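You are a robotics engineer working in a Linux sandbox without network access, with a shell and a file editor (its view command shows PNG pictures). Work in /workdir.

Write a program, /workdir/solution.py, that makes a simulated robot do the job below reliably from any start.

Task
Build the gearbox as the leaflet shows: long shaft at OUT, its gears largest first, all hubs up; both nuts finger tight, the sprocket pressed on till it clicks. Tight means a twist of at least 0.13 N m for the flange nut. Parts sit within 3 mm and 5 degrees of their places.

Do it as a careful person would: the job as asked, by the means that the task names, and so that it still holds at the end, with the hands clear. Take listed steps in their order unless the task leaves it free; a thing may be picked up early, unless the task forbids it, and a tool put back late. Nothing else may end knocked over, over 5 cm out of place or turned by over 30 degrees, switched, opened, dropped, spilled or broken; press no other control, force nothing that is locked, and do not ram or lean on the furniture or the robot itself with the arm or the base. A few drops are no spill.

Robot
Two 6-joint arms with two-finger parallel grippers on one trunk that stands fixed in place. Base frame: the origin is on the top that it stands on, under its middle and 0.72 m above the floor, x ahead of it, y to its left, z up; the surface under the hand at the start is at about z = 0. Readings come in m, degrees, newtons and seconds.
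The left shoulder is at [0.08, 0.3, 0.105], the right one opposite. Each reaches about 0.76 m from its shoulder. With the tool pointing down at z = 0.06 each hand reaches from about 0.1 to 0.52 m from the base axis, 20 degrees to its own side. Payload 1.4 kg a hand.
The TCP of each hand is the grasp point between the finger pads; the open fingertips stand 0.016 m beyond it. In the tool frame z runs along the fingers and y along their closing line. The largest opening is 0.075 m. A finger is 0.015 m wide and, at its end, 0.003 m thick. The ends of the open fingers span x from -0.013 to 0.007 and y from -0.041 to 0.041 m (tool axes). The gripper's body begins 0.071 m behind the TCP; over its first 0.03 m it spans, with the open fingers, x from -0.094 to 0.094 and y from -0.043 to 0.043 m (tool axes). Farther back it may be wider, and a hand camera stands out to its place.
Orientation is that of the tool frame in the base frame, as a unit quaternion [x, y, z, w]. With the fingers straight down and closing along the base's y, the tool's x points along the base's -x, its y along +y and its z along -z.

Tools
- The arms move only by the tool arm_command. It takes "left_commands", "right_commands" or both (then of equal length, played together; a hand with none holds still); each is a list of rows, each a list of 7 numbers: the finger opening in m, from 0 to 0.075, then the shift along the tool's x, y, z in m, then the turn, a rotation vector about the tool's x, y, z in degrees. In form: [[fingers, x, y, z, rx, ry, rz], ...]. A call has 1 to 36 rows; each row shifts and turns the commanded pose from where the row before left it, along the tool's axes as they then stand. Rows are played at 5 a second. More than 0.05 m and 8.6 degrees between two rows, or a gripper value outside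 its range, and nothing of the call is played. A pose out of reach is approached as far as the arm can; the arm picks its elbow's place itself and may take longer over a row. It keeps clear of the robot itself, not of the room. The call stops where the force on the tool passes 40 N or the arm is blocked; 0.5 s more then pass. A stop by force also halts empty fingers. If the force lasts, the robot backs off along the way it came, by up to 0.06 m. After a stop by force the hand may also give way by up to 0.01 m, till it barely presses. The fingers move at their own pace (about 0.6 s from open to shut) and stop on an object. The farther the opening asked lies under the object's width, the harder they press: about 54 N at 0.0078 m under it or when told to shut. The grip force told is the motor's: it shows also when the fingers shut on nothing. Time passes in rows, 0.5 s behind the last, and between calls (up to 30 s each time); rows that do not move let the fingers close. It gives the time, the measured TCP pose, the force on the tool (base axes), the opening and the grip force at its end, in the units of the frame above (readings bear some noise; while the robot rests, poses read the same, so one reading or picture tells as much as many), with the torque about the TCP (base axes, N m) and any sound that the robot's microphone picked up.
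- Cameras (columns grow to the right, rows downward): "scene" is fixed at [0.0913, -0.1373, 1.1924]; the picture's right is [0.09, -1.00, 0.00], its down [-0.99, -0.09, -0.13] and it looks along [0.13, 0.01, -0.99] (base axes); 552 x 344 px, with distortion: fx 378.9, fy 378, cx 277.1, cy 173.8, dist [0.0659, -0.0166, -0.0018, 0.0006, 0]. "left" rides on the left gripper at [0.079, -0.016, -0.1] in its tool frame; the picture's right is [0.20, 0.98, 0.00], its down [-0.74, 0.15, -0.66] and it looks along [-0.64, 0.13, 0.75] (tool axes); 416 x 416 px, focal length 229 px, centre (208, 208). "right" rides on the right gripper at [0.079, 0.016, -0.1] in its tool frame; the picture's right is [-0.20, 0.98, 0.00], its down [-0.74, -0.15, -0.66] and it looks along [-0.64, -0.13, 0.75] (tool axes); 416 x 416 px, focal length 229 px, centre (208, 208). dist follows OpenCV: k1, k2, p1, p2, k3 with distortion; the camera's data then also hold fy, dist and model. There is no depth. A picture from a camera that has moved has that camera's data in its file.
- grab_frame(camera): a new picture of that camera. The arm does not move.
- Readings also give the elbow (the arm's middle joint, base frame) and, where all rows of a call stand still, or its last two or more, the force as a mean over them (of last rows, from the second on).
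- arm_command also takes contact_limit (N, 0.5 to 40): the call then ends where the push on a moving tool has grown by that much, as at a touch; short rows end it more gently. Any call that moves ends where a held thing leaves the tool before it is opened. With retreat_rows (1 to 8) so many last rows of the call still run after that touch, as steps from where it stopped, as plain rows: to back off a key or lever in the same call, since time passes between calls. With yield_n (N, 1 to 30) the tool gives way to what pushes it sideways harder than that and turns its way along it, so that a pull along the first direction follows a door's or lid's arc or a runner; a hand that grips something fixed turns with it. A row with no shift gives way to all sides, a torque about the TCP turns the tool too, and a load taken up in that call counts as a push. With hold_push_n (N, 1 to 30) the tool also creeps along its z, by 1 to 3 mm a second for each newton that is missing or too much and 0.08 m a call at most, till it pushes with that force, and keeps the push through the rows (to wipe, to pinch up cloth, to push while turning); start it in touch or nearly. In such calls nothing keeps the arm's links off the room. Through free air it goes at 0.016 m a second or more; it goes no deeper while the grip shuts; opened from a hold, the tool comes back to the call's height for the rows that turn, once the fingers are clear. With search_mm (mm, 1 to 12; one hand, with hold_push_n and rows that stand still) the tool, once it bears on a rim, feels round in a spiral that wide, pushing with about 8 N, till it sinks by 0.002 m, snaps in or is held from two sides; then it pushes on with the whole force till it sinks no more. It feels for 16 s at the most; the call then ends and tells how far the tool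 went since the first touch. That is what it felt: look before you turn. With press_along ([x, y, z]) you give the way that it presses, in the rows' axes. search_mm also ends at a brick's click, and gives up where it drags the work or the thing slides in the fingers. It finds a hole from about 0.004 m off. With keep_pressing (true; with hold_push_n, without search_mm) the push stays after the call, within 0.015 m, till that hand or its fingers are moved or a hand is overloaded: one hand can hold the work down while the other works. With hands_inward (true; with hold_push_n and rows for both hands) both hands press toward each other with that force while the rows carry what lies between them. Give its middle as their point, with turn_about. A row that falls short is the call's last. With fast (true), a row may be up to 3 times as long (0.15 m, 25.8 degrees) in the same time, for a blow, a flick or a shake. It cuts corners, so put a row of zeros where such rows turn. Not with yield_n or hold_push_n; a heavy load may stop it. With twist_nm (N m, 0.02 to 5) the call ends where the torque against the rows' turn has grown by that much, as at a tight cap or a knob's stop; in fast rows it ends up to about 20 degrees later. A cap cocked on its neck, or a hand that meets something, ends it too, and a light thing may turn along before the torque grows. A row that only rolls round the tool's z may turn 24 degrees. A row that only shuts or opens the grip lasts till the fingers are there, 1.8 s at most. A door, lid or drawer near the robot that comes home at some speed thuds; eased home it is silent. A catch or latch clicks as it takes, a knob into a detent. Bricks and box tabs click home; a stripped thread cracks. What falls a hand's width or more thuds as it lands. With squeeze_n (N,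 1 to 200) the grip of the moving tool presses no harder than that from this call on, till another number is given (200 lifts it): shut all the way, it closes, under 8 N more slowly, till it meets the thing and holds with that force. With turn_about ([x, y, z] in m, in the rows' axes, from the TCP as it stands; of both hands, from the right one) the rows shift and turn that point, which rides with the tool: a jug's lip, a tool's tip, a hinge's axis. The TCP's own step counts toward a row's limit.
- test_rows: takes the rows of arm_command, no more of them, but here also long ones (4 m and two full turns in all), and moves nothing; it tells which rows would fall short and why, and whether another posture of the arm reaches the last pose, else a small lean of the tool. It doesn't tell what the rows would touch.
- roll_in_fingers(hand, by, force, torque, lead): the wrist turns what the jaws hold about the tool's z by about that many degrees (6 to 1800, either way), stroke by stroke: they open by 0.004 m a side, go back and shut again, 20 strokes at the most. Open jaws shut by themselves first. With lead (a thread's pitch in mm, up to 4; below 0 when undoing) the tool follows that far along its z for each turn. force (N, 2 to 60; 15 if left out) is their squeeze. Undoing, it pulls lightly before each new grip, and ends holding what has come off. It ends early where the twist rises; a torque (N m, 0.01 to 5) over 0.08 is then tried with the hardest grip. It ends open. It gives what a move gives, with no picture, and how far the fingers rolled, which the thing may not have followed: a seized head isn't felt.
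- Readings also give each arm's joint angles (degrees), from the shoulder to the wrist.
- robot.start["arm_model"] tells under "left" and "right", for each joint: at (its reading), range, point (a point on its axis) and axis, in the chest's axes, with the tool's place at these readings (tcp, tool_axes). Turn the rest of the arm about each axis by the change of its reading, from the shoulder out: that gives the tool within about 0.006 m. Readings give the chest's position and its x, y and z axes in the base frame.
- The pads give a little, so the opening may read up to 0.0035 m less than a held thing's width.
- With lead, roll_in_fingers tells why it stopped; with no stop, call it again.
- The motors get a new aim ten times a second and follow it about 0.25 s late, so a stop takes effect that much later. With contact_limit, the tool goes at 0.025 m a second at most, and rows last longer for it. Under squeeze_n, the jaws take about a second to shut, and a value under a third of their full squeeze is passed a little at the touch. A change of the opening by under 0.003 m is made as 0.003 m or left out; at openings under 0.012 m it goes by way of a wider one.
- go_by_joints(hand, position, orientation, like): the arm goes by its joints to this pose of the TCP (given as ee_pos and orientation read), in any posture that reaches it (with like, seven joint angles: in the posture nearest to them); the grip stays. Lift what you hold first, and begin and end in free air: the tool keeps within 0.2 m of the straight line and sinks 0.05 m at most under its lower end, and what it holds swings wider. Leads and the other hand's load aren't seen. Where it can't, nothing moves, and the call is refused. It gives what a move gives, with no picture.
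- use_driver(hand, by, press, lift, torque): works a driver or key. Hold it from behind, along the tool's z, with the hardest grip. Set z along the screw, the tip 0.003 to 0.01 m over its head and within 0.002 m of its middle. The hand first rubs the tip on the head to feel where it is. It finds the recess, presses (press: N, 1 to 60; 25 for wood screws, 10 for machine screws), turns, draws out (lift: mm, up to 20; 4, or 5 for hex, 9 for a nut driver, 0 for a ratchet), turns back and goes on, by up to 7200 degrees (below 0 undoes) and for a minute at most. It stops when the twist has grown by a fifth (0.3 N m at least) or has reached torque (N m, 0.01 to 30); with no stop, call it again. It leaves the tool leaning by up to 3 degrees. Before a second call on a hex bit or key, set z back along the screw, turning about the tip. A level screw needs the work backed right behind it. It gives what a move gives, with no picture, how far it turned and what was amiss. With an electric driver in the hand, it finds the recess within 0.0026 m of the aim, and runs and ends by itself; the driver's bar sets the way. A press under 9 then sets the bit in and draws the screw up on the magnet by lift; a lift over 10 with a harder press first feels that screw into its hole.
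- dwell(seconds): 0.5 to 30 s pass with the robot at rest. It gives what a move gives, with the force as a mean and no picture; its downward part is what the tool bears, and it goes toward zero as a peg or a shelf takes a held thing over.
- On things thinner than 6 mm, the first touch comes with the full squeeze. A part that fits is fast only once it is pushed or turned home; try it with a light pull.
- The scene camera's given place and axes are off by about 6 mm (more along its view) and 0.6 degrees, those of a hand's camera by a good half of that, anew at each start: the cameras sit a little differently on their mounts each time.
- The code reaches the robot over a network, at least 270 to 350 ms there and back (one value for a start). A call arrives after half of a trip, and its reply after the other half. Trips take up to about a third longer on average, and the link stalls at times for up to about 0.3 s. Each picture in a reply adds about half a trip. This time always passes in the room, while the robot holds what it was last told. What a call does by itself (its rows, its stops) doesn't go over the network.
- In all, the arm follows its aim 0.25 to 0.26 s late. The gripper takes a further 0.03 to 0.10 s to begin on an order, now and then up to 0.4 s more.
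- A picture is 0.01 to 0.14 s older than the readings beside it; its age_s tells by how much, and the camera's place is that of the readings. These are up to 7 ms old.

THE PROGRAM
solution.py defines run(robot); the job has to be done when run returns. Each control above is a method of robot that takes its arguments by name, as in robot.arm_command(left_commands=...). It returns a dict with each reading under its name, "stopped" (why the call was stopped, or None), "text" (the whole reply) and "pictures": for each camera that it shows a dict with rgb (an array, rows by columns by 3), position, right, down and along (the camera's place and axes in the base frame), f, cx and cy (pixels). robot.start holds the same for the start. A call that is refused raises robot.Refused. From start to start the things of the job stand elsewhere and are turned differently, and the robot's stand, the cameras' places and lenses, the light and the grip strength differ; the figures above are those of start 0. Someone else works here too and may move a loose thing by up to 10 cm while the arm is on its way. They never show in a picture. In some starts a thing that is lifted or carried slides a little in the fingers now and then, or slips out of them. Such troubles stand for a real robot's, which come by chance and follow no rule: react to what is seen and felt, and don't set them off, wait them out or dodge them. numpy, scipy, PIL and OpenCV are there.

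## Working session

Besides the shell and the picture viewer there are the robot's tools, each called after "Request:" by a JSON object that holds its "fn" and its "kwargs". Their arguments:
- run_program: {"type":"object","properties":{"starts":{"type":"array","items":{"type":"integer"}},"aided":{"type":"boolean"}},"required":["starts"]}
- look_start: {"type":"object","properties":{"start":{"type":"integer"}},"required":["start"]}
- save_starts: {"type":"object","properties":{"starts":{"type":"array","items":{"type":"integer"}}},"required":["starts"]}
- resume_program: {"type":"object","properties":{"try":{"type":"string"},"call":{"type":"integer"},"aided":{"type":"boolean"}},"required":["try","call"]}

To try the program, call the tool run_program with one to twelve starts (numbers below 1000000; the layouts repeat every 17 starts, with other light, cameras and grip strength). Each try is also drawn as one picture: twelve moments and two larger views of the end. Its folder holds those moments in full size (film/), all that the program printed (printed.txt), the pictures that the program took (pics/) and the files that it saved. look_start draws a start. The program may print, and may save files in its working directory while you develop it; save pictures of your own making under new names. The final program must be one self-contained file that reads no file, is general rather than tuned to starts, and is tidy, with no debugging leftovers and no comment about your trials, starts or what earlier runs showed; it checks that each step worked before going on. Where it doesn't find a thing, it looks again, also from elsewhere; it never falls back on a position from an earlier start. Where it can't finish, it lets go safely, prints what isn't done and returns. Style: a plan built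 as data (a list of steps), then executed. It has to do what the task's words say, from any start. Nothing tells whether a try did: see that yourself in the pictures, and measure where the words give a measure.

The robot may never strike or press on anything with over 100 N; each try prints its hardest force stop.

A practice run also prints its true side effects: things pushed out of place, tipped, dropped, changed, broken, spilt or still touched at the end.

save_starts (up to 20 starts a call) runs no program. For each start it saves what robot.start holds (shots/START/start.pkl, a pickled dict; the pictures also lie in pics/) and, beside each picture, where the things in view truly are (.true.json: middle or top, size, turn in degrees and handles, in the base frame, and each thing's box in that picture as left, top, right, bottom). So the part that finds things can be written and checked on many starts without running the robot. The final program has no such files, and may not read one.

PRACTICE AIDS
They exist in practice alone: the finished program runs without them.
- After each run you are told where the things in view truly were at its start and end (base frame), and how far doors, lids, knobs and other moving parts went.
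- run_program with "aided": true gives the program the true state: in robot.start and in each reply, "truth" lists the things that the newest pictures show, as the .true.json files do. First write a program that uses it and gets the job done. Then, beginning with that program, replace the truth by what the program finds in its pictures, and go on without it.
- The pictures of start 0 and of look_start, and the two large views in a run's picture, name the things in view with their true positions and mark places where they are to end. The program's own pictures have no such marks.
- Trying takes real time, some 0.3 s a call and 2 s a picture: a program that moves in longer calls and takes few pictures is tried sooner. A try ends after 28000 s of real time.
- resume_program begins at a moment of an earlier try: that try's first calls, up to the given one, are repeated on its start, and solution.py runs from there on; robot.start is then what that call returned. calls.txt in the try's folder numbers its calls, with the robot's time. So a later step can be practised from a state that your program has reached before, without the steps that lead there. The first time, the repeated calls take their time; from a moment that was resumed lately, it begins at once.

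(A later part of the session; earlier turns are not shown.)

```bash
cd /workdir/runs/004_start5; head -47 printed.txt | cut -c1-150 | sed 's/ \+/ /g; s/\[0. 0. 0.\]//; s/{} -> d//; s/0.075 None//'
python3 -c "
import cv2,numpy as np,glob
f=sorted(glob.glob('pics/*right.png'))
ims=[cv2.imread(x) for x in f]
cv2.imwrite('/workdir/v/b.png',np.vstack([np.hstack(ims[r*3:r*3+3]) for r in range(2)]))
"
```

```text
 [0. 0. 0.] 1  [0. 0.2 0. ] [ 0. 0. -0.11] p [ 0.3968 -0.2966 0.1226] F [-0.2, 0.0, 0.4]  0.9
 [0. 0. 0.] 1  [0. 0. 0.] [0. 0. 0.] p [ 0.3968 -0.2966 0.1226] F [0.1, 0.4, -0.6]  2.0
 [0. 0. 0.] 3  [0. 0. 0.] [0. 0. 0.] p [ 0.3968 -0.2966 0.1226] F [-0.2, -0.1, -0.7]  3.4
[60. 0. 0.]  2  [59.8 -1.1 -0. ] [-0. 0.11 0.11] p [ 0.337 -0.2977 0.1242] F [4.2, 0.9, 1.9]  4.8
 [0. 0. 0.] 1  [1.3 0.6 1. ] [ 0. 0.23 -0.11] p [ 0.3357 -0.2971 0.1232] F [1.1, -0.2, 0.7]  5.8
 [0. 0. 0.] 5  [0. 0. 0.] [0. 0. 0.] p [ 0.3357 -0.2971 0.1232] F [0.6, -0.4, 0.8]  7.7
[1. 0. 0.]  1  [0. 0. 0.] [0. 0. 0.] p [ 0.3357 -0.2971 0.1232] F [0.1, -0.3, -0.2]  8.8
[1. 0. 0.]  1  [ 1.1 0.1 -1. ] [-0. -0.11 -0. ] p [ 0.3346 -0.297 0.1242] F [1.1, -0.3, 0.9]  9.8
[1. 0. 0.]  1  [ 1. -0. 0.7] [0. 0. 0.] p [ 0.3336 -0.297 0.1235] F [1.4, -0.2, 0.5]  10.9
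[1. 0. 0.]  1  [ 0.9 0. -0.5] [0. 0. 0.] p [ 0.3327 -0.297 0.124 ] F [-0.1, 0.5, 0.6]  11.9
[1. 0. 0.]  1  [ 0.9 -0.8 0.8] [-0. -0. 0.11] p [ 0.3318 -0.2978 0.1232] F [3.6, -0.6, 2.0]  13.0
[1. 0. 0.]  1  [ 0.9 0.8 -0.5] [ 0. 0. -0.11] p [ 0.3309 -0.297 0.1237] F [2.0, 0.7, -0.3]  14.1
[-1. 0. 0.]  1  [ 0. -0.2 -0. ] [0. 0. 0.] p [ 0.3309 -0.2972 0.1237] F [-1.2, -0.4, 0.2]  15.1
[-1. 0. 0.]  1  [-0.4 0.2 -0. ] [0. 0. 0.] p [ 0.3313 -0.297 0.1237] F [-0.3, -0.4, -0.9]  16.2
[-1. 0. 0.]  1  [-0.6 0.2 -0.1] [ 0. -0.11 -0. ] p [ 0.3319 -0.2968 0.1238] F [-2.5, -0.5, -0.1]  17.2
[-1. 0. 0.]  1  [-1.3 -0.1 0.2] [0. 0. 0.] p [ 0.3332 -0.2969 0.1236] F [-1.9, -0.3, -0.6]  18.3
[-1. 0. 0.]  1  [-0.8 0. -0.4] [-0. -0.11 -0. ] p [ 0.334 -0.2969 0.124 ] F [-1.9, -0.3, -0.4]  19.3
[-1. 0. 0.]  1  [-1.1 0.3 -0. ] [-0. -0.11 -0. ] p [ 0.3351 -0.2966 0.124 ] F [-1.7, 0.1, -0.7]  20.4
[0. 1. 0.]  1  [-0.3 0.2 -0.2] [0. 0. 0.] p [ 0.3354 -0.2964 0.1242] F [-1.1, 0.0, 0.0]  21.4
[0. 1. 0.]  1  [-1. 0.5 -0.3] [-0. -0.11 -0. ] p [ 0.3364 -0.2959 0.1245] F [-1.8, -0.8, -0.9]  22.5
[0. 1. 0.]  1  [-0.1 1. 0. ] [0. 0. 0.] p [ 0.3365 -0.2949 0.1245] F [-2.2, 0.3, -0.3]  23.6
[0. 1. 0.]  1  [0.1 0.9 0. ] [ 0. -0.11 -0. ] p [ 0.3364 -0.294 0.1245] F [-0.8, -1.1, 0.3]  24.6
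[0. 1. 0.]  1  [-0.1 1.1 -0.1] [0. 0. 0.] p [ 0.3365 -0.2929 0.1246] F [-0.7, -0.5, -1.4]  25.7
[0. 1. 0.]  1  [-0.3 0.9 -0.4] [0. 0. 0.] p [ 0.3368 -0.292 0.125 ] F [-1.3, 0.4, -0.4]  26.7
[ 0. -1. 0.]  1  [-0.2 -0.2 0.1] [0. 0. 0.] p [ 0.337 -0.2922 0.1249] F [-3.1, 0.6, -0.9]  27.8
[ 0. -1. 0.]  1  [-0.2 -0.7 0.3] [-0. -0. 0.11] p [ 0.3372 -0.2929 0.1246] F [-1.1, 1.1, 0.0]  28.9
[ 0. -1. 0.]  1  [ 0.2 -0.3 -0.1] [0. 0.23 0. ] p [ 0.337 -0.2932 0.1247] F [0.2, 0.0, 0.0]  29.9
[ 0. -1. 0.]  1  [-0.2 -0.4 -0. ] [-0. -0.23 -0. ] p [ 0.3372 -0.2936 0.1247] F [-2.8, 1.0, -0.3]  31.0
[ 0. -1. 0.]  1  [ 0.2 -1. -0. ] [0. 0.11 0. ] p [ 0.337 -0.2946 0.1247] F [0.5, 0.3, 0.5]  32.0
[ 0. -1. 0.]  1  [-0.1 -1.3 0.1] [0. 0. 0.] p [ 0.3371 -0.2959 0.1246] F [-0.4, 0.2, -0.9]  33.1
[0. 0. 1.]  1  [-0.1 0. -0. ] [-0. -0.11 -0. ] p [ 0.3372 -0.2959 0.1246] F [0.6, 0.9, 0.1]  34.1
[0. 0. 1.]  1  [ 1. -0.1 2.3] [0. 0.23 0. ] p [ 0.3362 -0.296 0.1223] F [-1.4, 0.5, -0.9]  35.2
[0. 0. 1.]  1  [ 0. -0.3 -0.1] [0. 0. 0.] p [ 0.3362 -0.2963 0.1224] F [-0.1, 0.3, -0.4]  36.3
[0. 0. 1.]  1  [ 0.3 -0.2 1. ] [0. 0.11 0. ] p [ 0.3359 -0.2965 0.1214] F [0.4, 0.2, 0.8]  37.4
[0. 0. 1.]  1  [-0.1 -0.1 0.1] [0. 0. 0.] p [ 0.336 -0.2966 0.1213] F [-0.7, 0.2, -0.2]  38.5
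[0. 0. 1.]  1  [-0.2 -0.2 1. ] [-0. -0.11 -0. ] p [ 0.3362 -0.2968 0.1203] F [2.4, 1.2, 1.0]  39.5
[ 0. 0. -1.]  1  [ 0.4 -0. 0.2] [0. 0.11 0. ] p [ 0.3358 -0.2968 0.1201] F [-0.4, 0.0, 0.8]  40.6
[ 0. 0. -1.]  1  [0. 0.2 0. ] [0. 0. 0.] p [ 0.3358 -0.2966 0.1201] F [-0.8, 0.1, -0.4]  41.6
[ 0. 0. -1.]  1  [-0.1 -0.2 -0.5] [0. 0. 0.] p [ 0.3359 -0.2968 0.1206] F [-1.5, -0.2, -0.4]  42.7
[ 0. 0. -1.]  1  [-0.7 0.1 -1.4] [-0. -0.11 -0. ] p [ 0.3366 -0.2967 0.122 ] F [-0.7, -0.7, -1.0]  43.7
[ 0. 0. -1.]  1  [ 0.1 -0.4 -0.7] [0. 0. 0.] p [ 0.3365 -0.2971 0.1227] F [-3.6, 0.5, -2.8]  44.8
[ 0. 0. -1.]  1  [-0.3 0. -1.2] [-0. -0.11 -0. ] p [ 0.3368 -0.2971 0.1239] F [-4.3, 0.6, -2.3]  45.9
[0. 5. 0.]  1  [-0.1 3.6 -0.4] [0. 0. 0.] p [ 0.3369 -0.2935 0.1243] F [-0.6, -0.5, -0.1]  46.9
[0. 5. 0.]  1  [0.2 5.4 0. ] [ 0. 0. -0.11] p [ 0.3367 -0.2881 0.1243] F [-0.4, -0.1, 0.6]  48.0
[0. 5. 0.]  1  [0.2 4.6 0. ] [0. 0. 0.] p [ 0.3365 -0.2835 0.1243] F [-1.9, -0.8, -1.3]  49.0
[ 0. -5. 0.]  1  [-0.3 -2.2 -0.2] [0. 0. 0.] p [ 0.3368 -0.2857 0.1245] F [-0.4, 0.8, -0.2]  50.1
[ 0. -5. 0.]  1  [-0.3 -5. -0. ] [-0. -0. 0.11] p [ 0.3371 -0.2907 0.1245] F [-0.1, 0.0, -1.3]  51.1
```

View /workdir/v/b.png

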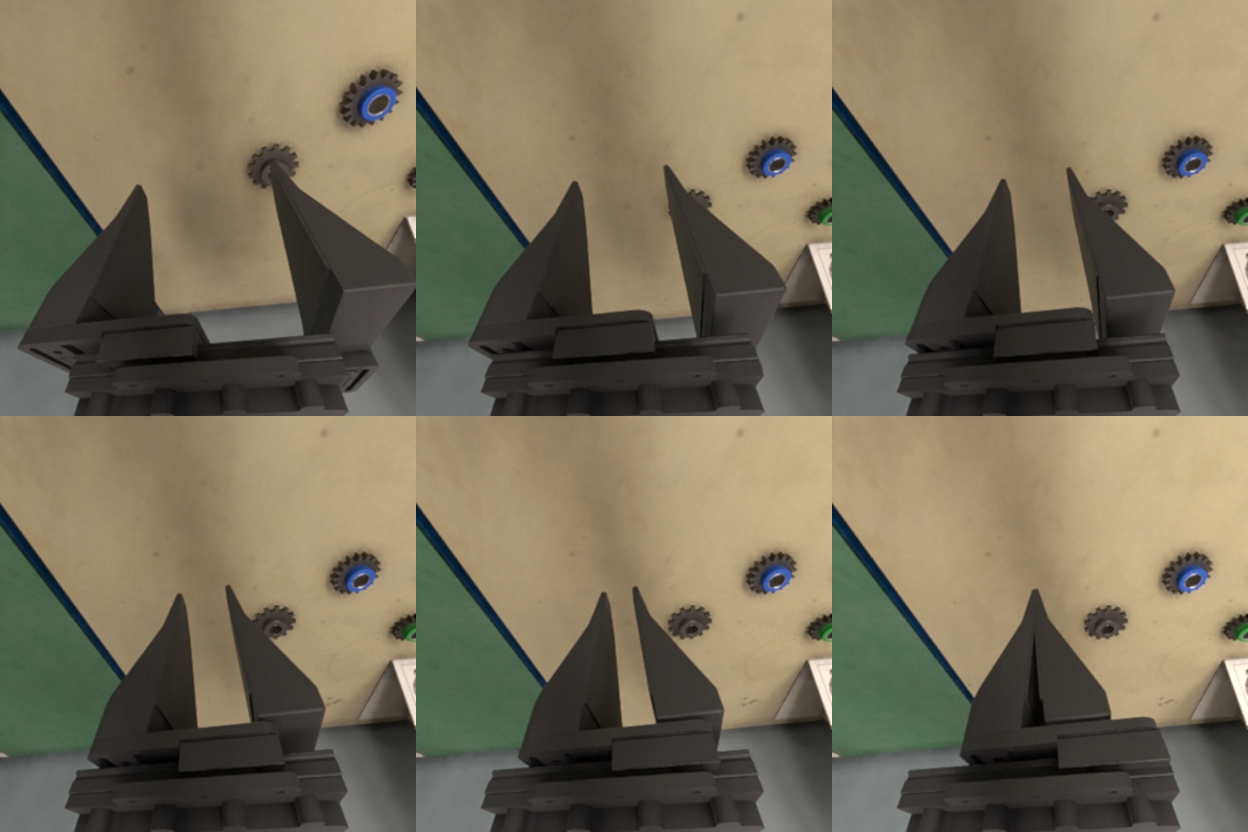

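```bash
cd /workdir; cat > dev/u.py <<'EOF'
import numpy as np,cv2,pickle,json,glob
np.set_printoptions(precision=4,suppress=True,linewidth=170)
def start(i): return pickle.load(open(f'/workdir/shots/{i}/start.pkl','rb'))
def truth(i): return json.load(open(f'/workdir/shots/{i}/pics/000_scene.true.json'))['things']
def loadpic(path):
    d=json.load(open(path.replace('.png','.json')))
    for k in ('position','right','down','along','dist'):
        if k in d: d[k]=np.array(d[k])
    d['rgb']=cv2.imread(path)[:,:,::-1].copy()
    return d
def proj(c,P):
    R=np.array([c['right'],c['down'],c['along']]);X=(P-c['position'])@R.T
    x=X[...,0]/X[...,2];y=X[...,1]/X[...,2]
    if 'dist' in c:
        k1,k2,p1,p2,k3=c['dist'];r=x*x+y*y;g=1+k1*r+k2*r*r+k3*r**3
        x,y=x*g+2*p1*x*y+p2*(r+2*x*x),y*g+p1*(r+2*y*y)+2*p2*x*y
    return np.stack([c['f']*x+c['cx'],c.get('fy',c['f'])*y+c['cy']],-1)
def mosaic(ims,n,path='/workdir/v/b.png',rgb=True):
    ims=list(ims)
    H=max(i.shape[0] for i in ims);W=max(i.shape[1] for i in ims)
    ims=[np.pad(i if i.ndim==3 else np.dstack([i]*3),((0,H-i.shape[0]),(0,W-i.shape[1]),(0,0))) for i in ims]
    while len(ims)%n: ims.append(ims[0]*0)
    m=np.vstack([np.hstack(ims[r:r+n]) for r in range(0,len(ims),n)])
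    cv2.imwrite(path,m[:,:,::-1] if rgb else m)
EOF
python3 -c "
import sys;sys.path.insert(0,'dev')
from u import *
ims=[]
for i in range(17):
    c=start(i)['pictures']['scene'];t=truth(i)
    a=[x for x in t if 'long' in x['name']][0];b=[x for x in t if 'short' in x['name']][0]
    A=np.array(a['centre'][:2]);B=np.array(b['centre'][:2]);o=(A+B)/2;yw=np.radians(a['yaw']+90)
    ex=np.array([np.cos(yw),np.sin(yw)]);ey=np.array([-ex[1],ex[0]])
    v,u=np.mgrid[0:240,0:330]
    P=o+(0.1-v*0.0015)[...,None]*ex+(0.1-u*0.0015)[...,None]*ey
    m=proj(c,np.dstack([P,np.full(u.shape,0.015)])).astype(np.float32)
    im=cv2.remap(c['rgb'],m[...,0]-.5,m[...,1]-.5,cv2.INTER_CUBIC)
    cv2.putText(im,f'{i} {a[\"yaw\"]+90}',(3,15),0,.5,(255,255,0));ims.append(im)
    cv2.drawMarker(im,(200,150),(255,0,0),0,8)
mosaic(ims,5)
"
```

```text
(no output)
```

View /workdir/v/b.png

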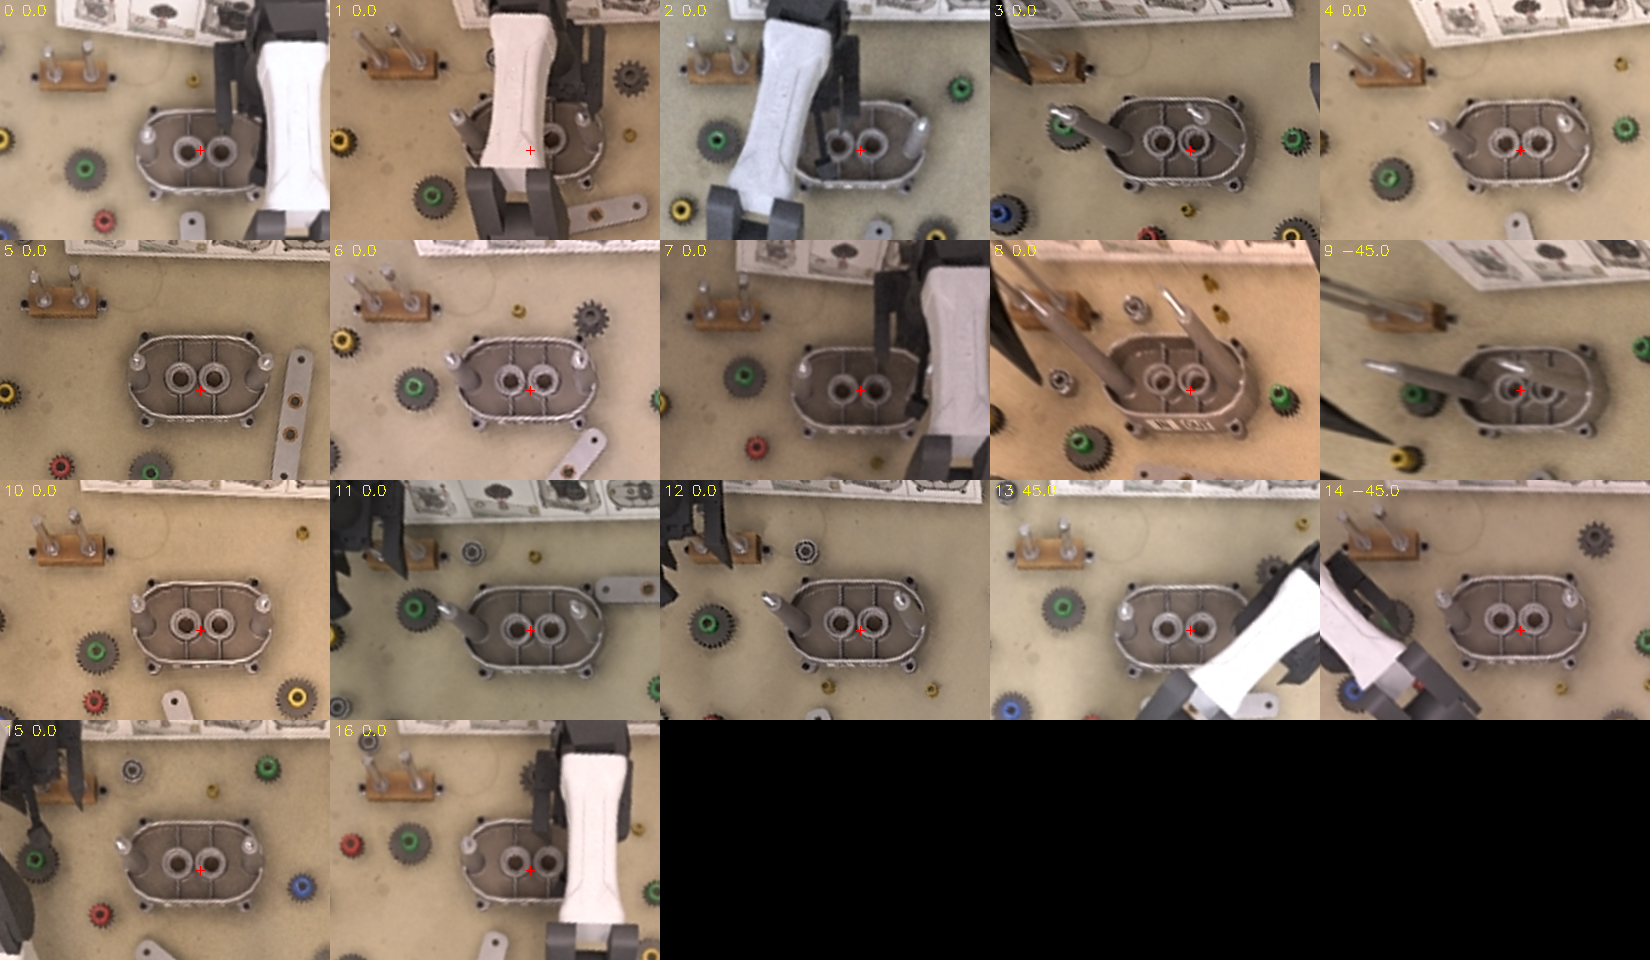

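```bash
cd /workdir; cat > dev/base1.py <<'EOF'
import numpy as np, cv2, pickle, time
from scipy.spatial.transform import Rotation as Rot
def Rq(q): return Rot.from_quat(q).as_matrix()
def rv(v): return Rot.from_rotvec(np.radians(v)).as_matrix()
def lg(R): return np.degrees(Rot.from_matrix(R).as_rotvec())
DOWN=np.diag([-1.,1,-1])
def pose(yaw,tilt=0,roll=0):
    return rv([0,0,yaw])@rv([0,-tilt,0])@DOWN@rv([0,0,roll])
def ik(h,p,R):
    b=np.array([0.06,0.3 if h=='left' else -0.3,0.105])
    M=R@DOWN;W=np.array(p)-M@[-0.044,0,-0.1663]-b
    psi=np.arctan2(W[1],W[0])
    ph,l,r=Rot.from_matrix(rv([0,0,-np.degrees(psi)])@M).as_euler('YXZ')
    x=np.hypot(W[0],W[1])-0.02+0.074*np.sin(ph);z=W[2]+0.074*np.cos(ph)
    a,c=0.264,np.hypot(.245,.06);d=np.hypot(x,z)
    if d>a+c-0.003: return None
    s=np.arctan2(x,z)-np.arccos((a*a+d*d-c*c)/(2*a*d));e=np.pi-np.arccos((a*a+c*c-d*d)/(2*a*c))-np.arctan2(.245,.06)
    q=np.degrees([psi,s,e,ph-s-e,l,r])
    if not(-85<q[1]<115 and q[2]<82 and -175<q[3]<-4 and abs(q[4])<85 and abs(q[5])<115): return None
    return q
class Arm:
    def __init__(s,robot,h):
        s.r=robot;s.h=h;s.last=robot.start;s.w=robot.start[h+'_width'];s.log=[]
    def meas(s): return np.array(s.last[s.h+'_ee_pos']),Rq(s.last[s.h+'_orientation'])
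    def rows(s,way,step=0.03,ang=7,w=None):
        if w is not None: s.w=w
        p0,R0=s.meas();out=[]
        for p,R in way:
            p=np.array(p,float)
            d=lg(R0.T@R);n=int(max(1,np.ceil(np.linalg.norm(p-p0)/step),np.ceil(np.linalg.norm(d)/ang)))
            dp=(p-p0)/n
            for i in range(n):
                out.append([s.w,*(R0.T@dp),*(d/n)]);R0=R0@rv(d/n)
            p0=p
        return [[float(x) for x in r] for r in out]
    def send(s,rows,**k):
        for i in range(0,len(rows),36):
            s.last=s.r.arm_command(**{s.h+'_commands':rows[i:i+36]},**k)
        for k in s.last:
            if 'reach' in k: print(k,s.last[k])
        if s.last['stopped']: print('STOP',s.last['stopped'])
        return s.last
    def go(s,p,R,step=0.03,w=None,**k): return s.send(s.rows([(p,R)],step,w=w),**k)
    def hold(s,n=1,w=None,**k):
        if w is not None: s.w=w
        return s.send([[s.w,0,0,0,0,0,0]]*n,**k)
    def shot(s,tag=''):
        r=s.r.grab_frame(camera=s.h);c=r['pictures'][s.h]
        s.log.append(dict(tag=tag,pic=c,q=s.last[s.h+'_joint angles'],pose=s.meas(),w=s.last[s.h+'_width'],truth=r.get('truth'),hand=s.h))
        return c
EOF
cat dev/base1.py > solution.py; cat >> solution.py <<'EOF'
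def run(robot):
    L=Arm(robot,'left');R=Arm(robot,'right')
    def visit(A,p,Rr,tag,w=None):
        if ik(A.h,p,Rr) is None: print('no',tag,p);return
        A.go(p,Rr,w=w);A.hold(2);A.shot(tag)
    def via(A,p,Rr): 
        assert ik(A.h,p,Rr) is not None,(p,)
        A.go(p,Rr)
    L.hold(3,w=0.0);L.shot('closed')
    via(L,[0.31,0.3,0.17],pose(0,10))
    for p,y,t in [((.36,.22,.17),-20,8),((.40,.16,.17),0,10),((.44,.16,.17),0,15),((.42,.10,.17),-30,15),((.42,.22,.17),30,15),((.40,.16,.22),0,25),((.36,.16,.17),0,8),((.40,.18,.17),50,10),((.40,.13,.17),-60,10),((.40,.13,.17),-90,10),((.42,.20,.17),75,10),((.41,.16,.17),0,10),
                  ((.41,.16,.11),0,0),((.41,.16,.07),0,0),((.40,.16,.07),-25,0),((.40,.16,.07),25,0),((.37,.16,.08),0,-10),((.33,.16,.08),0,10),((.33,.16,.10),0,30),((.36,.16,.15),0,35),((.39,.21,.17),0,35),((.39,.11,.17),0,35)]:
        visit(L,p,pose(y,t),'housing')
    via(L,[0.36,0.2,0.18],pose(0,20));via(L,[0.36,0.33,0.17],pose(0,20))
    L.hold(3,w=0.075)
    for p,y,t in [((.46,.36,.16),0,20),((.46,.36,.10),0,20),((.44,.36,.06),0,25),((.49,.36,.17),0,30),((.50,.36,.17),0,25)]:
        visit(L,p,pose(y,t),'rack')
    via(L,[0.40,0.36,0.16],pose(0,15))
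    T={}
    for t in robot.start['truth']: T[t['name']]=t
    def close(A,c,tag,yaw=0):
        c=np.array(c);d=np.array([np.cos(np.radians(yaw)),np.sin(np.radians(yaw))])
        via(A,[*(c[:2]),0.1],pose(yaw,0))
        for dx,z,t in ((0.0,0.05,0),(0.04,0.05,0),(-0.01,0.045,25)):
            visit(A,[*(c[:2]+dx*d),z],pose(yaw,t),tag)
        via(A,[*(c[:2]),0.1],pose(yaw,0))
    close(L,(0.40,0.34),'bearing')
    for n in ('large green-hubbed gear','small yellow-hubbed gear','large blue-hubbed gear','small red-hubbed gear'): close(L,T[n]['centre'],n)
    close(L,(0.25,0.13),'bridge',-30)
    via(L,[0.25,0.40,0.15],pose(20,10))
    for n in ('small blue-hubbed gear','large red-hubbed gear','small green-hubbed gear'): close(R,T[n]['centre'],n,20)
    via(R,[0.4,-0.24,0.1],pose(0,20))
    for dx,z,t in ((0,0.05,30),(-0.03,0.05,20)): visit(R,[0.56+dx,-0.24,z],pose(0,t),'sprocket')
    via(R,[0.36,-0.2,0.15],pose(0,15))
    pickle.dump(L.log+R.log,open('log.pkl','wb'))
EOF
```

```text
(no output)
```

Request:
{"fn": "run_program", "kwargs": {"starts": [8], "aided": true}}

```text
start 8: the program crashed; ended at 209 s after 168 calls; force stops 0; side effects: none; picture: runs/005_start8/film.png
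truly, at the start (base frame, m): ball bearing middle [0.516, 0.235, 0.006], turned -165.0 degrees; short input shaft middle [0.51, 0.388, 0.059], turned -90.0 degrees; ball bearing middle [0.404, 0.345, 0.006], turned -112.0 degrees; long output shaft middle [0.51, 0.332, 0.07], turned -90.0 degrees; small red-hubbed gear middle [0.225, 0.36, 0.01], turned -116.0 degrees; large red-hubbed gear middle [0.284, -0.083, 0.01], turned -109.0 degrees; small yellow-hubbed gear middle [0.351, 0.458, 0.01], turned -151.0 degrees; large yellow-hubbed gear middle [0.118, 0.013, 0.01], turned 79.0 degrees; large blue-hubbed gear middle [0.232, 0.447, 0.01], turned 46.0 degrees; small blue-hubbed gear middle [0.39, -0.068, 0.01], turned -39.0 degrees; large green-hubbed gear middle [0.306, 0.308, 0.01], turned -87.0 degrees; small green-hubbed gear middle [0.379, 0.014, 0.01], turned 134.0 degrees; bearing bridge middle [0.25, 0.132, 0.006], turned 82.0 degrees; flange nut middle [0.512, 0.111, 0.006], turned -123.0 degrees; flange nut middle [0.559, 0.127, 0.006], turned 4.0 degrees; drive sprocket middle [0.555, -0.238, 0.008], turned 158.0 degrees
truly, at the end (base frame, m): ball bearing middle [0.516, 0.235, 0.006], turned -165.0 degrees; short input shaft middle [0.511, 0.388, 0.059], turned -90.0 degrees; ball bearing middle [0.404, 0.345, 0.006], turned -112.0 degrees; long output shaft middle [0.511, 0.332, 0.07], turned -90.0 degrees; small red-hubbed gear middle [0.225, 0.36, 0.01], turned -116.0 degrees; large red-hubbed gear middle [0.284, -0.083, 0.01], turned -109.0 degrees; small yellow-hubbed gear middle [0.351, 0.458, 0.01], turned -151.0 degrees; large yellow-hubbed gear middle [0.118, 0.013, 0.01], turned 79.0 degrees; large blue-hubbed gear middle [0.232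, 0.447, 0.01], turned 46.0 degrees; small blue-hubbed gear middle [0.39, -0.068, 0.01], turned -39.0 degrees; large green-hubbed gear middle [0.306, 0.308, 0.01], turned -87.0 degrees; small green-hubbed gear middle [0.379, 0.014, 0.01], turned 134.0 degrees; bearing bridge middle [0.25, 0.132, 0.006], turned 82.0 degrees; flange nut middle [0.559, 0.127, 0.006], turned 4.0 degrees; drive sprocket middle [0.555, -0.238, 0.008], turned 158.0 degrees
no housing (0.4, 0.18, 0.17)
no housing (0.4, 0.13, 0.17)
no housing (0.42, 0.2, 0.17)
left hand out of reach, approached as far as the arm can row 3 (row 3: the arm would meet the robot's body; short by 0.007 m and 4.0 degrees)
Traceback (most recent call last):
  File "solution.py", line 81, in run
    for n in ('small blue-hubbed gear','large red-hubbed gear','small green-hubbed gear'): close(R,T[n]['centre'],n,20)
                                                                                           ~~~~~^^^^^^^^^^^^^^^^^^^^^^^
  File "solution.py", line 73, in close
    via(A,[*(c[:2]),0.1],pose(yaw,0))
    ~~~^^^^^^^^^^^^^^^^^^^^^^^^^^^^^^
  File "solution.py", line 57, in via
    assert ik(A.h,p,Rr) is not None,(p,)
           ^^^^^^^^^^^^^^^^^^^^^^^^
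AssertionError: ([np.float64(0.379), np.float64(0.014), 0.1],)
```

```bash
cd /workdir; ls runs/005_start8/pics/*.png | xargs -n1 basename | tr '\n' ' '; python3 -c "
import sys;sys.path.insert(0,'dev')
from u import *
f=sorted(glob.glob('runs/005_start8/pics/*left.png'))
ims=[]
for x in f[2:22]:
    im=loadpic(x)['rgb'][:300].copy();cv2.putText(im,x[-12:-9],(3,290),0,.6,(255,255,0));ims.append(im)
mosaic(ims,4)
"
```

```text
000_left.png 000_right.png 000_scene.png 002_left.png 007_left.png 010_left.png 014_left.png 018_left.png 022_left.png 025_left.png 029_left.png 033_left.png 036_left.png 040_left.png 044_left.png 047_left.png 051_left.png 054_left.png 058_left.png 062_left.png 065_left.png 069_left.png 072_left.png 080_left.png 084_left.png 087_left.png 091_left.png 094_left.png 100_left.png 104_left.png 107_left.png 114_left.png 117_left.png 121_left.png 127_left.png 130_left.png 133_left.png 139_left.png 143_left.png 146_left.png 152_left.png 155_left.png 159_left.png 164_left.png 168_left.png 171_left.png 178_right.png 181_right.png 185_right.png 190_right.png 194_right.png 197_right.png 
```

View /workdir/v/b.png

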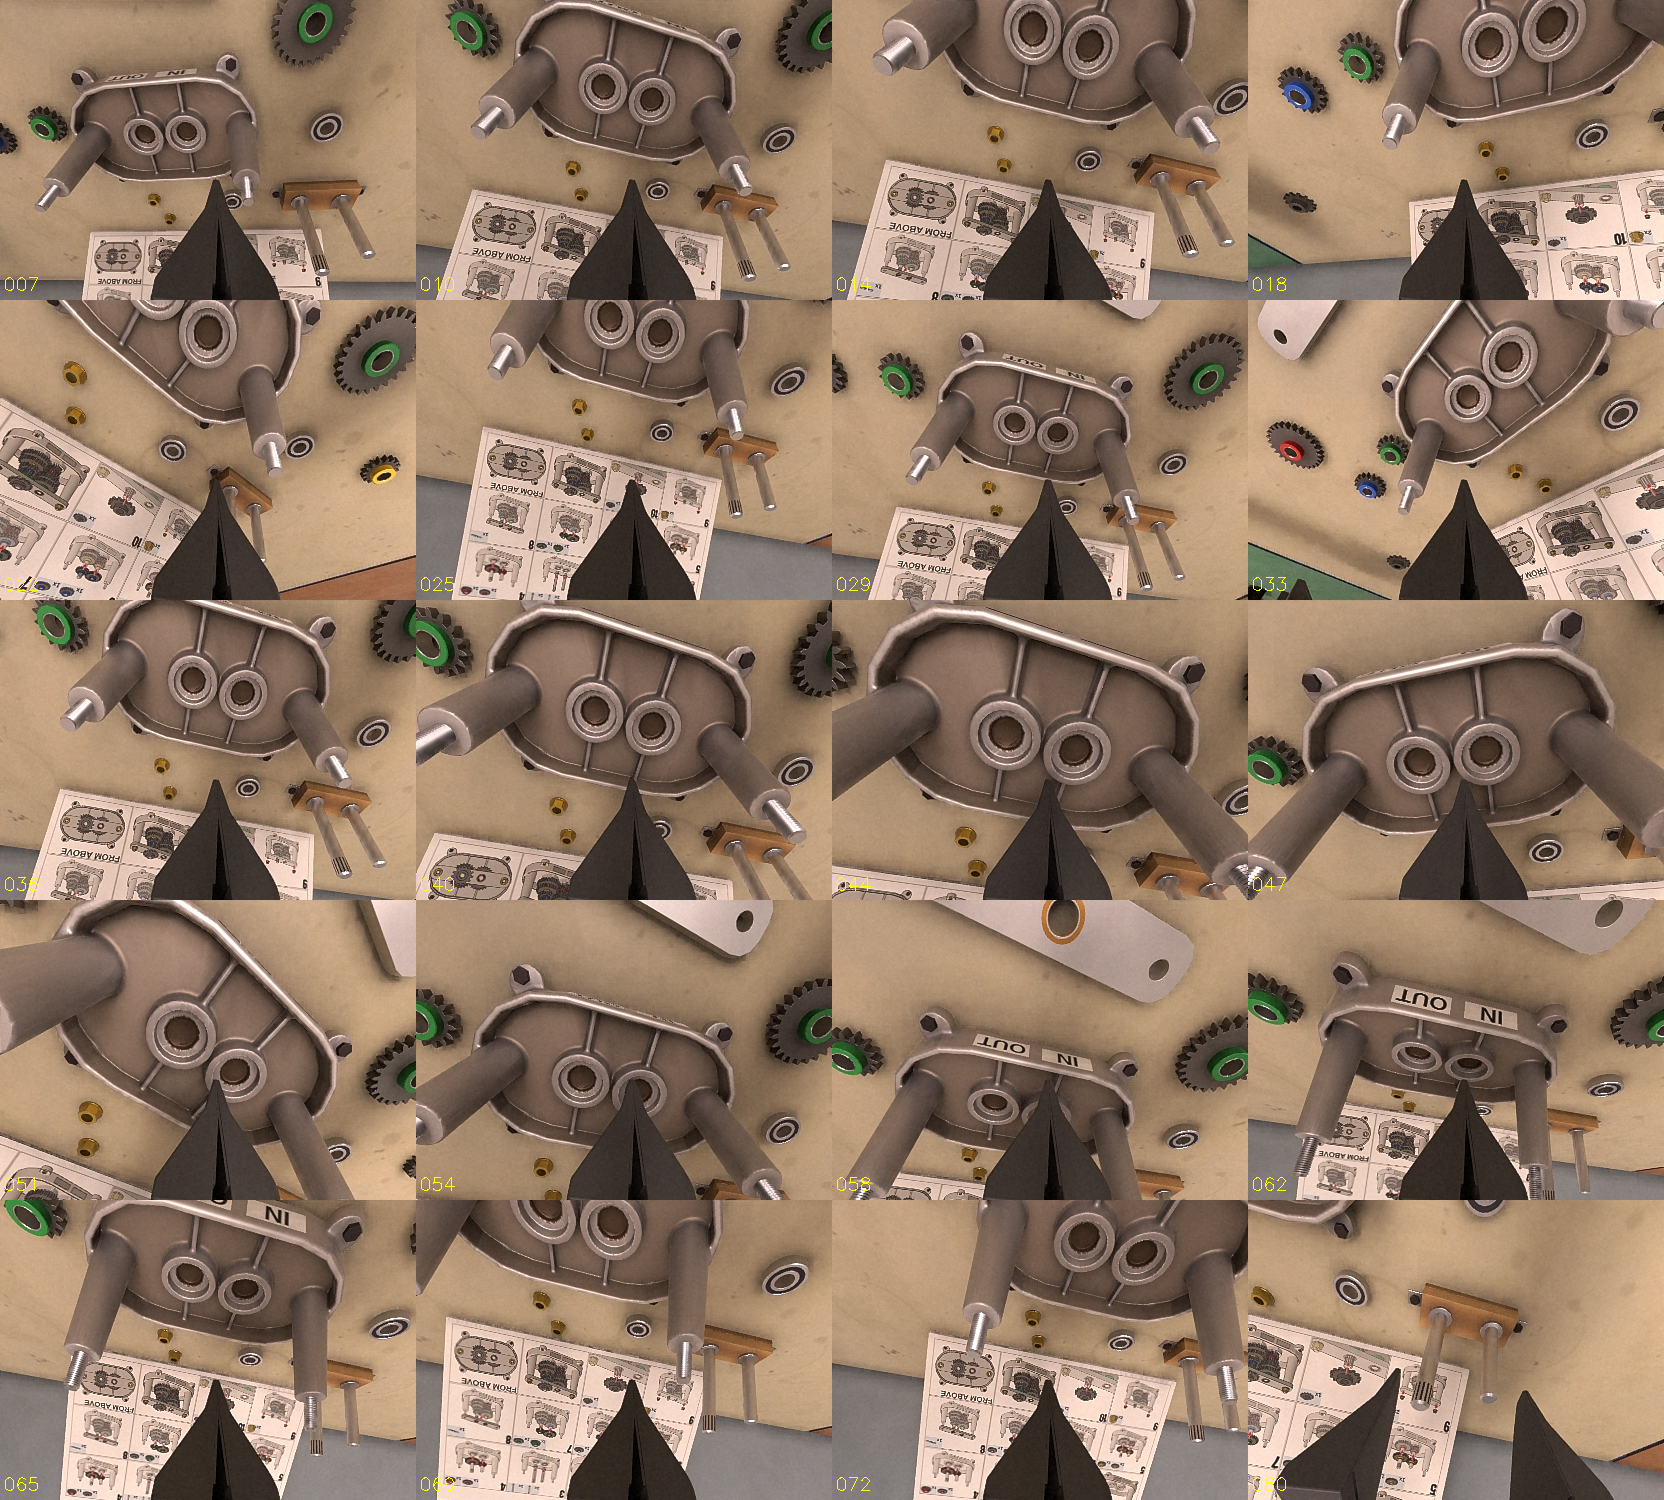

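```bash
cd /workdir; python3 -c "
import sys;sys.path.insert(0,'dev')
from u import *
ims=[]
for n in '084_left 087_left 091_left 104_left 107_left 114_left 117_left 121_left 130_left 143_left 155_left 159_left 164_left 168_left 181_right 194_right'.split():
    im=loadpic(f'runs/005_start8/pics/{n}.png')['rgb'][:330].copy();cv2.putText(im,n[:3],(3,320),0,.6,(255,255,0));ims.append(im)
mosaic(ims,4)
"
```

```text
(no output)
```

View /workdir/v/b.png

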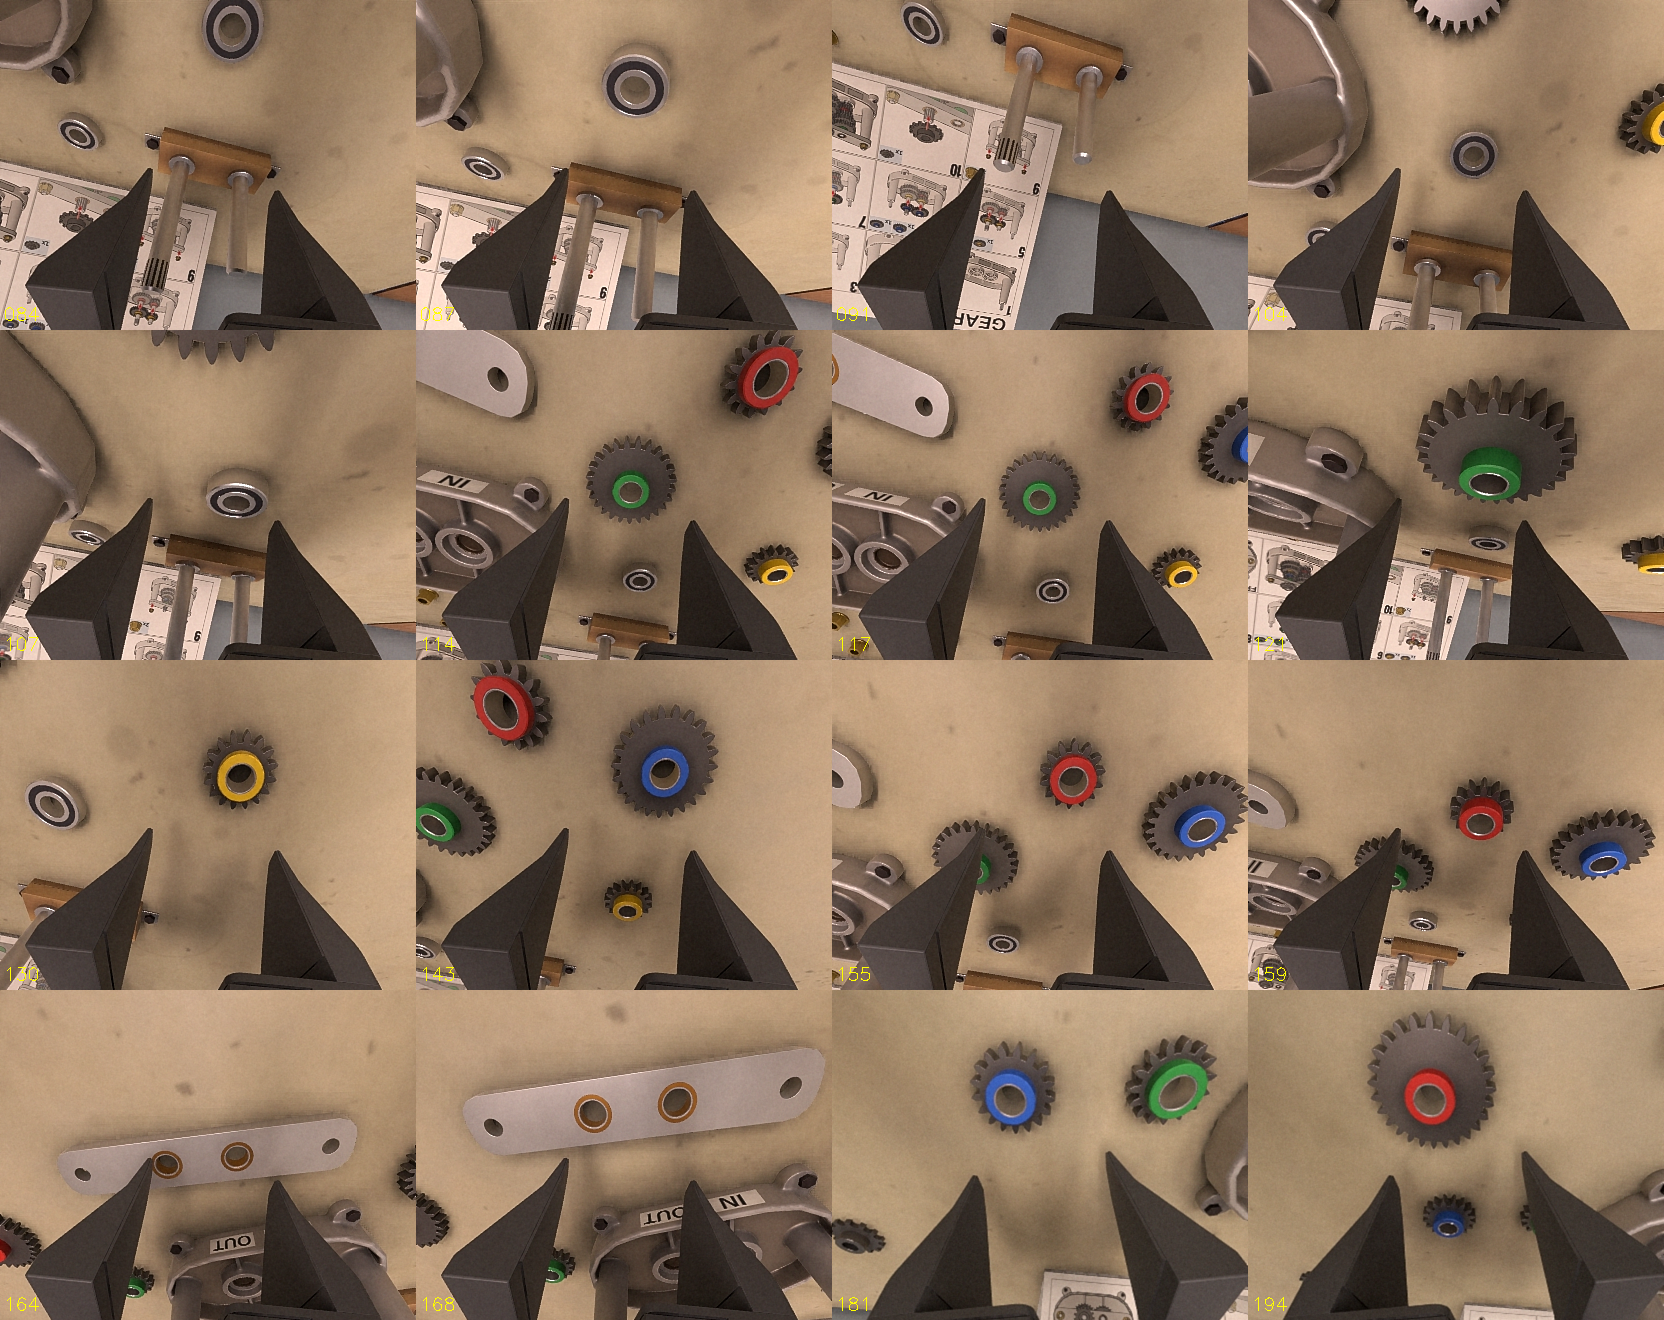

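```bash
cd /workdir; cat > dev/ba.py <<'EOF'
import sys;sys.path.insert(0,'dev')
from u import *
from scipy.spatial.transform import Rotation as Rot
from scipy.optimize import least_squares
import scipy.sparse as sp
run=sys.argv[1];hand=sys.argv[2]
fs=sorted(glob.glob(f'runs/{run}/pics/*{hand}.png'));P=[loadpic(f) for f in fs];N=len(P)
sift=cv2.SIFT_create(contrastThreshold=0.015,enable_precise_upscale=True)
K=[];D=[]
for c in P:
    g=cv2.cvtColor(c['rgb'],cv2.COLOR_RGB2GRAY)
    dark=(cv2.GaussianBlur(g,(0,0),2)<75).astype(np.uint8);dark[:165]=0
    n,l=cv2.connectedComponents(dark);m=np.isin(l,[x for x in np.unique(l[395:410,150:260]) if x])
    m[345:]=1
    m=1-cv2.dilate(m.astype(np.uint8),np.ones((11,11)))
    k,d=sift.detectAndCompute(g,m*255)
    d=np.sqrt(d/d.sum(1,keepdims=True))
    K.append(np.array([x.pt for x in k])+0.5);D.append(d)
ray=lambda i,k:np.c_[(k-208)/P[i]['f'],np.ones(len(k))]
R0=[np.array([c['right'],c['down'],c['along']]).T for c in P];R0=[Rot.from_matrix(r).as_matrix() for r in R0];C0=np.array([c['position'] for c in P])
bf=cv2.BFMatcher();par={}
def find(a):
    while par.setdefault(a,a)!=a: a=par[a]
    return a
for i in range(N):
    for j in range(i):
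        m=[(a.queryIdx,a.trainIdx) for a,b in bf.knnMatch(D[i],D[j],k=2) if a.distance<0.72*b.distance]
        if len(m)<10: continue
        m=np.array(m);a=ray(i,K[i][m[:,0]]);b=ray(j,K[j][m[:,1]])
        u=a@R0[i].T;v=b@R0[j].T;t=C0[i]-C0[j]
        if np.linalg.norm(t)<0.01: continue
        n=np.cross(t,u);e=np.abs((n*v).sum(1))/np.linalg.norm(n,axis=1)/np.linalg.norm(v,axis=1)
        ok=e<0.1
        if ok.sum()<10: continue
        E,inl=cv2.findEssentialMat(a[ok,:2],b[ok,:2],np.eye(3),cv2.RANSAC,0.999,0.8/229)
        if inl is None or inl.sum()<10: continue
        for x,y in m[ok][inl.ravel()>0]: par[find((i,x))]=find((j,y))
tr={}
for a in list(par): tr.setdefault(find(a),[]).append(a)
tr=[t for t in tr.values() if len(t)>=3 and len({a[0] for a in t})==len(t)]
X=[];obs=[]
for t in tr:
    A=np.zeros((3,3));b=np.zeros(3)
    for i,k in t:
        d=R0[i]@ray(i,K[i][k:k+1])[0];d/=np.linalg.norm(d);M=np.eye(3)-np.outer(d,d);A+=M;b+=M@C0[i]
    if np.linalg.eigvalsh(A)[0]<0.01: continue
    x=np.linalg.solve(A,b)
    if not(-0.06<x[2]<0.3 and x[0]<0.9) or min(np.linalg.norm(x-C0[i]) for i,k in t)<0.06: continue
    for i,k in t: obs.append((i,len(X),*K[i][k]))
    X.append(x)
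X=np.array(X);obs=np.array(obs);ci=obs[:,0].astype(int);pi=obs[:,1].astype(int);uv=obs[:,2:]
print(len(X),len(obs),np.bincount(ci,minlength=N))
R=np.array(R0);C=C0.copy();f=P[0]['f']
for it in range(40):
    Y=np.einsum('nji,nj->ni',R[ci],X[pi]-C[ci]);r=f*Y[:,:2]/Y[:,2:]+208-uv
    e=np.linalg.norm(r,axis=1);s=max(0.5,8*0.8**it);w=1/np.sqrt(1+(e/s)**2)**1.5/0.4
    Jp=np.zeros((len(Y),2,3));Jp[:,0,0]=Jp[:,1,1]=f/Y[:,2];Jp[:,:,2]=-f*Y[:,:2]/Y[:,2:]**2
    JX=Jp@R[ci].transpose(0,2,1);Jw=np.cross(JX,(X[pi]-C[ci])[:,None,:])
    J=np.concatenate([Jw,-JX,JX],2)*w[:,None,None]
    col=np.concatenate([ci[:,None]*6+np.arange(6),6*N+pi[:,None]*3+np.arange(3)],1)
    J=sp.csr_matrix((J.ravel(),(np.repeat(np.arange(2*len(Y)),9),np.repeat(col,2,0).ravel())),shape=(2*len(Y),6*N+3*len(X)))
    pw=np.r_[np.tile([1/.04]*3+[1/.008]*3,N),np.full(3*len(X),5)]**2
    pr=np.r_[np.c_[Rot.from_matrix(R@np.array(R0).transpose(0,2,1)).as_rotvec(),C-C0].ravel(),np.zeros(3*len(X))]
    d=-sp.linalg.spsolve((J.T@J+sp.diags(pw)).tocsc(),J.T@(r*w[:,None]).ravel()+pw*pr)
    dc=d[:6*N].reshape(N,6);R=Rot.from_rotvec(dc[:,:3]).as_matrix()@R;C=C+dc[:,3:];X=X+d[6*N:].reshape(-1,3)
print(np.median(e),(e<1).mean())
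pickle.dump(dict(fs=fs,R=R,C=C,X=X,n=np.bincount(ci[e<1],minlength=N)),open(f'dev/ba_{run}_{hand}.pkl','wb'))
for i in range(N): print(fs[i][-12:-9],(e[ci==i]<1).sum(),np.degrees(Rot.from_matrix(R[i]@R0[i].T).as_rotvec()).round(1),((C[i]-C0[i])*1e3).round(1))
EOF
time python3 dev/ba.py 005_start8 left
```

```text
479 2216 [ 19  41  81 125 126  66  81 143 120  74 148 123  73  51  59  61  69  90 114 123 109  54  21   8  62  53   0   0   0  11  10  20   0   0   0   0   0   0   4   9  17  16
  25  10]
0.18647339203596053 0.8325812274368231
000 17 [-1.   0.4  1.3] [ 0.4 -4.8  4. ]
002 33 [-1.   0.5  1.3] [ 0.5 -4.6  4. ]
007 59 [-0.1  0.9  0.7] [-4.8 -0.2  1.4]
010 108 [0.4 1.1 0.7] [-2.6 -1.9  2.8]
014 109 [0.2 1.2 0.3] [-3.1 -3.7  3.7]
018 50 [1.1 1.4 0.6] [-6.2  0.8  1.6]
022 67 [-0.5  0.7  0.3] [ 0.6 -4.6  3.5]
025 121 [0.3 1.2 0.1] [-6.  -1.5 -1.4]
029 96 [0.7 1.  0.6] [-3.8 -1.4  0.3]
033 59 [1.3 1.1 0.8] [-8.1  4.1  0.9]
036 128 [0.4 1.2 0.5] [-3.5 -3.5  3.1]
040 94 [0.5 0.8 0.9] [ 1.  -3.6  5.1]
044 57 [0.6 1.  1. ] [ 4.3 -2.2  5.1]
047 35 [0.9 0.9 1.2] [0.9 1.  3.8]
051 40 [0.5 0.9 0.8] [ 6.7 -1.9  3.8]
054 51 [1.2 0.4 1.7] [ 4.3 -2.7  4.5]
058 56 [0.8 1.1 0.9] [ 1.6  2.3 -1.6]
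062 79 [ 0.8  1.1 -0.1] [-0.1  5.3 -8.1]
065 100 [ 0.6  1.1 -0.8] [-3.2  2.7 -8. ]
069 106 [-0.3  1.1 -0.9] [-2.9  0.2 -3.6]
072 94 [ 1.1  1.  -0.4] [-3.6  3.  -7.6]
080 45 [-2.2 -0.4 -0.3] [ 0.7 -5.9  3.2]
084 21 [-2.3 -1.2  0.1] [ 2.5 -5.2 -1.9]
087 5 [-1.8 -1.3  0.1] [ 1.2 -5.4 -2.9]
091 56 [-2.3 -0.4 -0.3] [-0.3 -5.6  1.8]
094 45 [-2.4 -0.6 -0.3] [-0.4 -4.8  3.2]
100 0 [0. 0. 0.] [0. 0. 0.]
104 0 [0. 0. 0.] [0. 0. 0.]
107 0 [0. 0. 0.] [0. 0. 0.]
114 9 [-1.6 -0.9  1.4] [-0.1 -1.1 -0.9]
117 10 [-1.5  0.3  1.4] [2.2 0.4 6.4]
121 19 [-1.7  0.5 -1.3] [10.2  8.4 -0.3]
127 0 [0. 0. 0.] [0. 0. 0.]
130 0 [0. 0. 0.] [0. 0. 0.]
133 0 [0. 0. 0.] [0. 0. 0.]
139 0 [0. 0. 0.] [0. 0. 0.]
143 0 [0. 0. 0.] [0. 0. 0.]
146 0 [0. 0. 0.] [0. 0. 0.]
152 4 [ 0.1 -2.7  1.5] [  3.1  -2.7 -10.4]
155 8 [-2.4 -1.4  0.7] [-3.8  7.6  0.1]
159 14 [-2.9  0.3 -0.6] [11.1  5.4 -1.9]
164 16 [1.8 0.1 1.1] [-1.1  7.9 -5.4]
168 24 [1.6 2.  0.6] [2.7 6.9 0.6]
171 10 [2.6 1.4 0.2] [-0.3 11.2 -8.9]
real	0m14.571s
user	0m15.710s
sys	0m0.991s
```

```bash
cd /workdir; python3 -c "
import sys;sys.path.insert(0,'dev')
from u import *
ims=[]
for n,x,y,s in [('044',130,85,160),('065',150,30,140),('062',10,160,130),('014',25,0,100),('087',175,35,100),('080',140,80,140)]:
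    im=loadpic(f'runs/005_start8/pics/{n}_left.png')['rgb'][y:y+s,x:x+s];ims.append(cv2.resize(im,(550,550),interpolation=cv2.INTER_CUBIC))
mosaic(ims,3)
"
```

```text
(no output)
```

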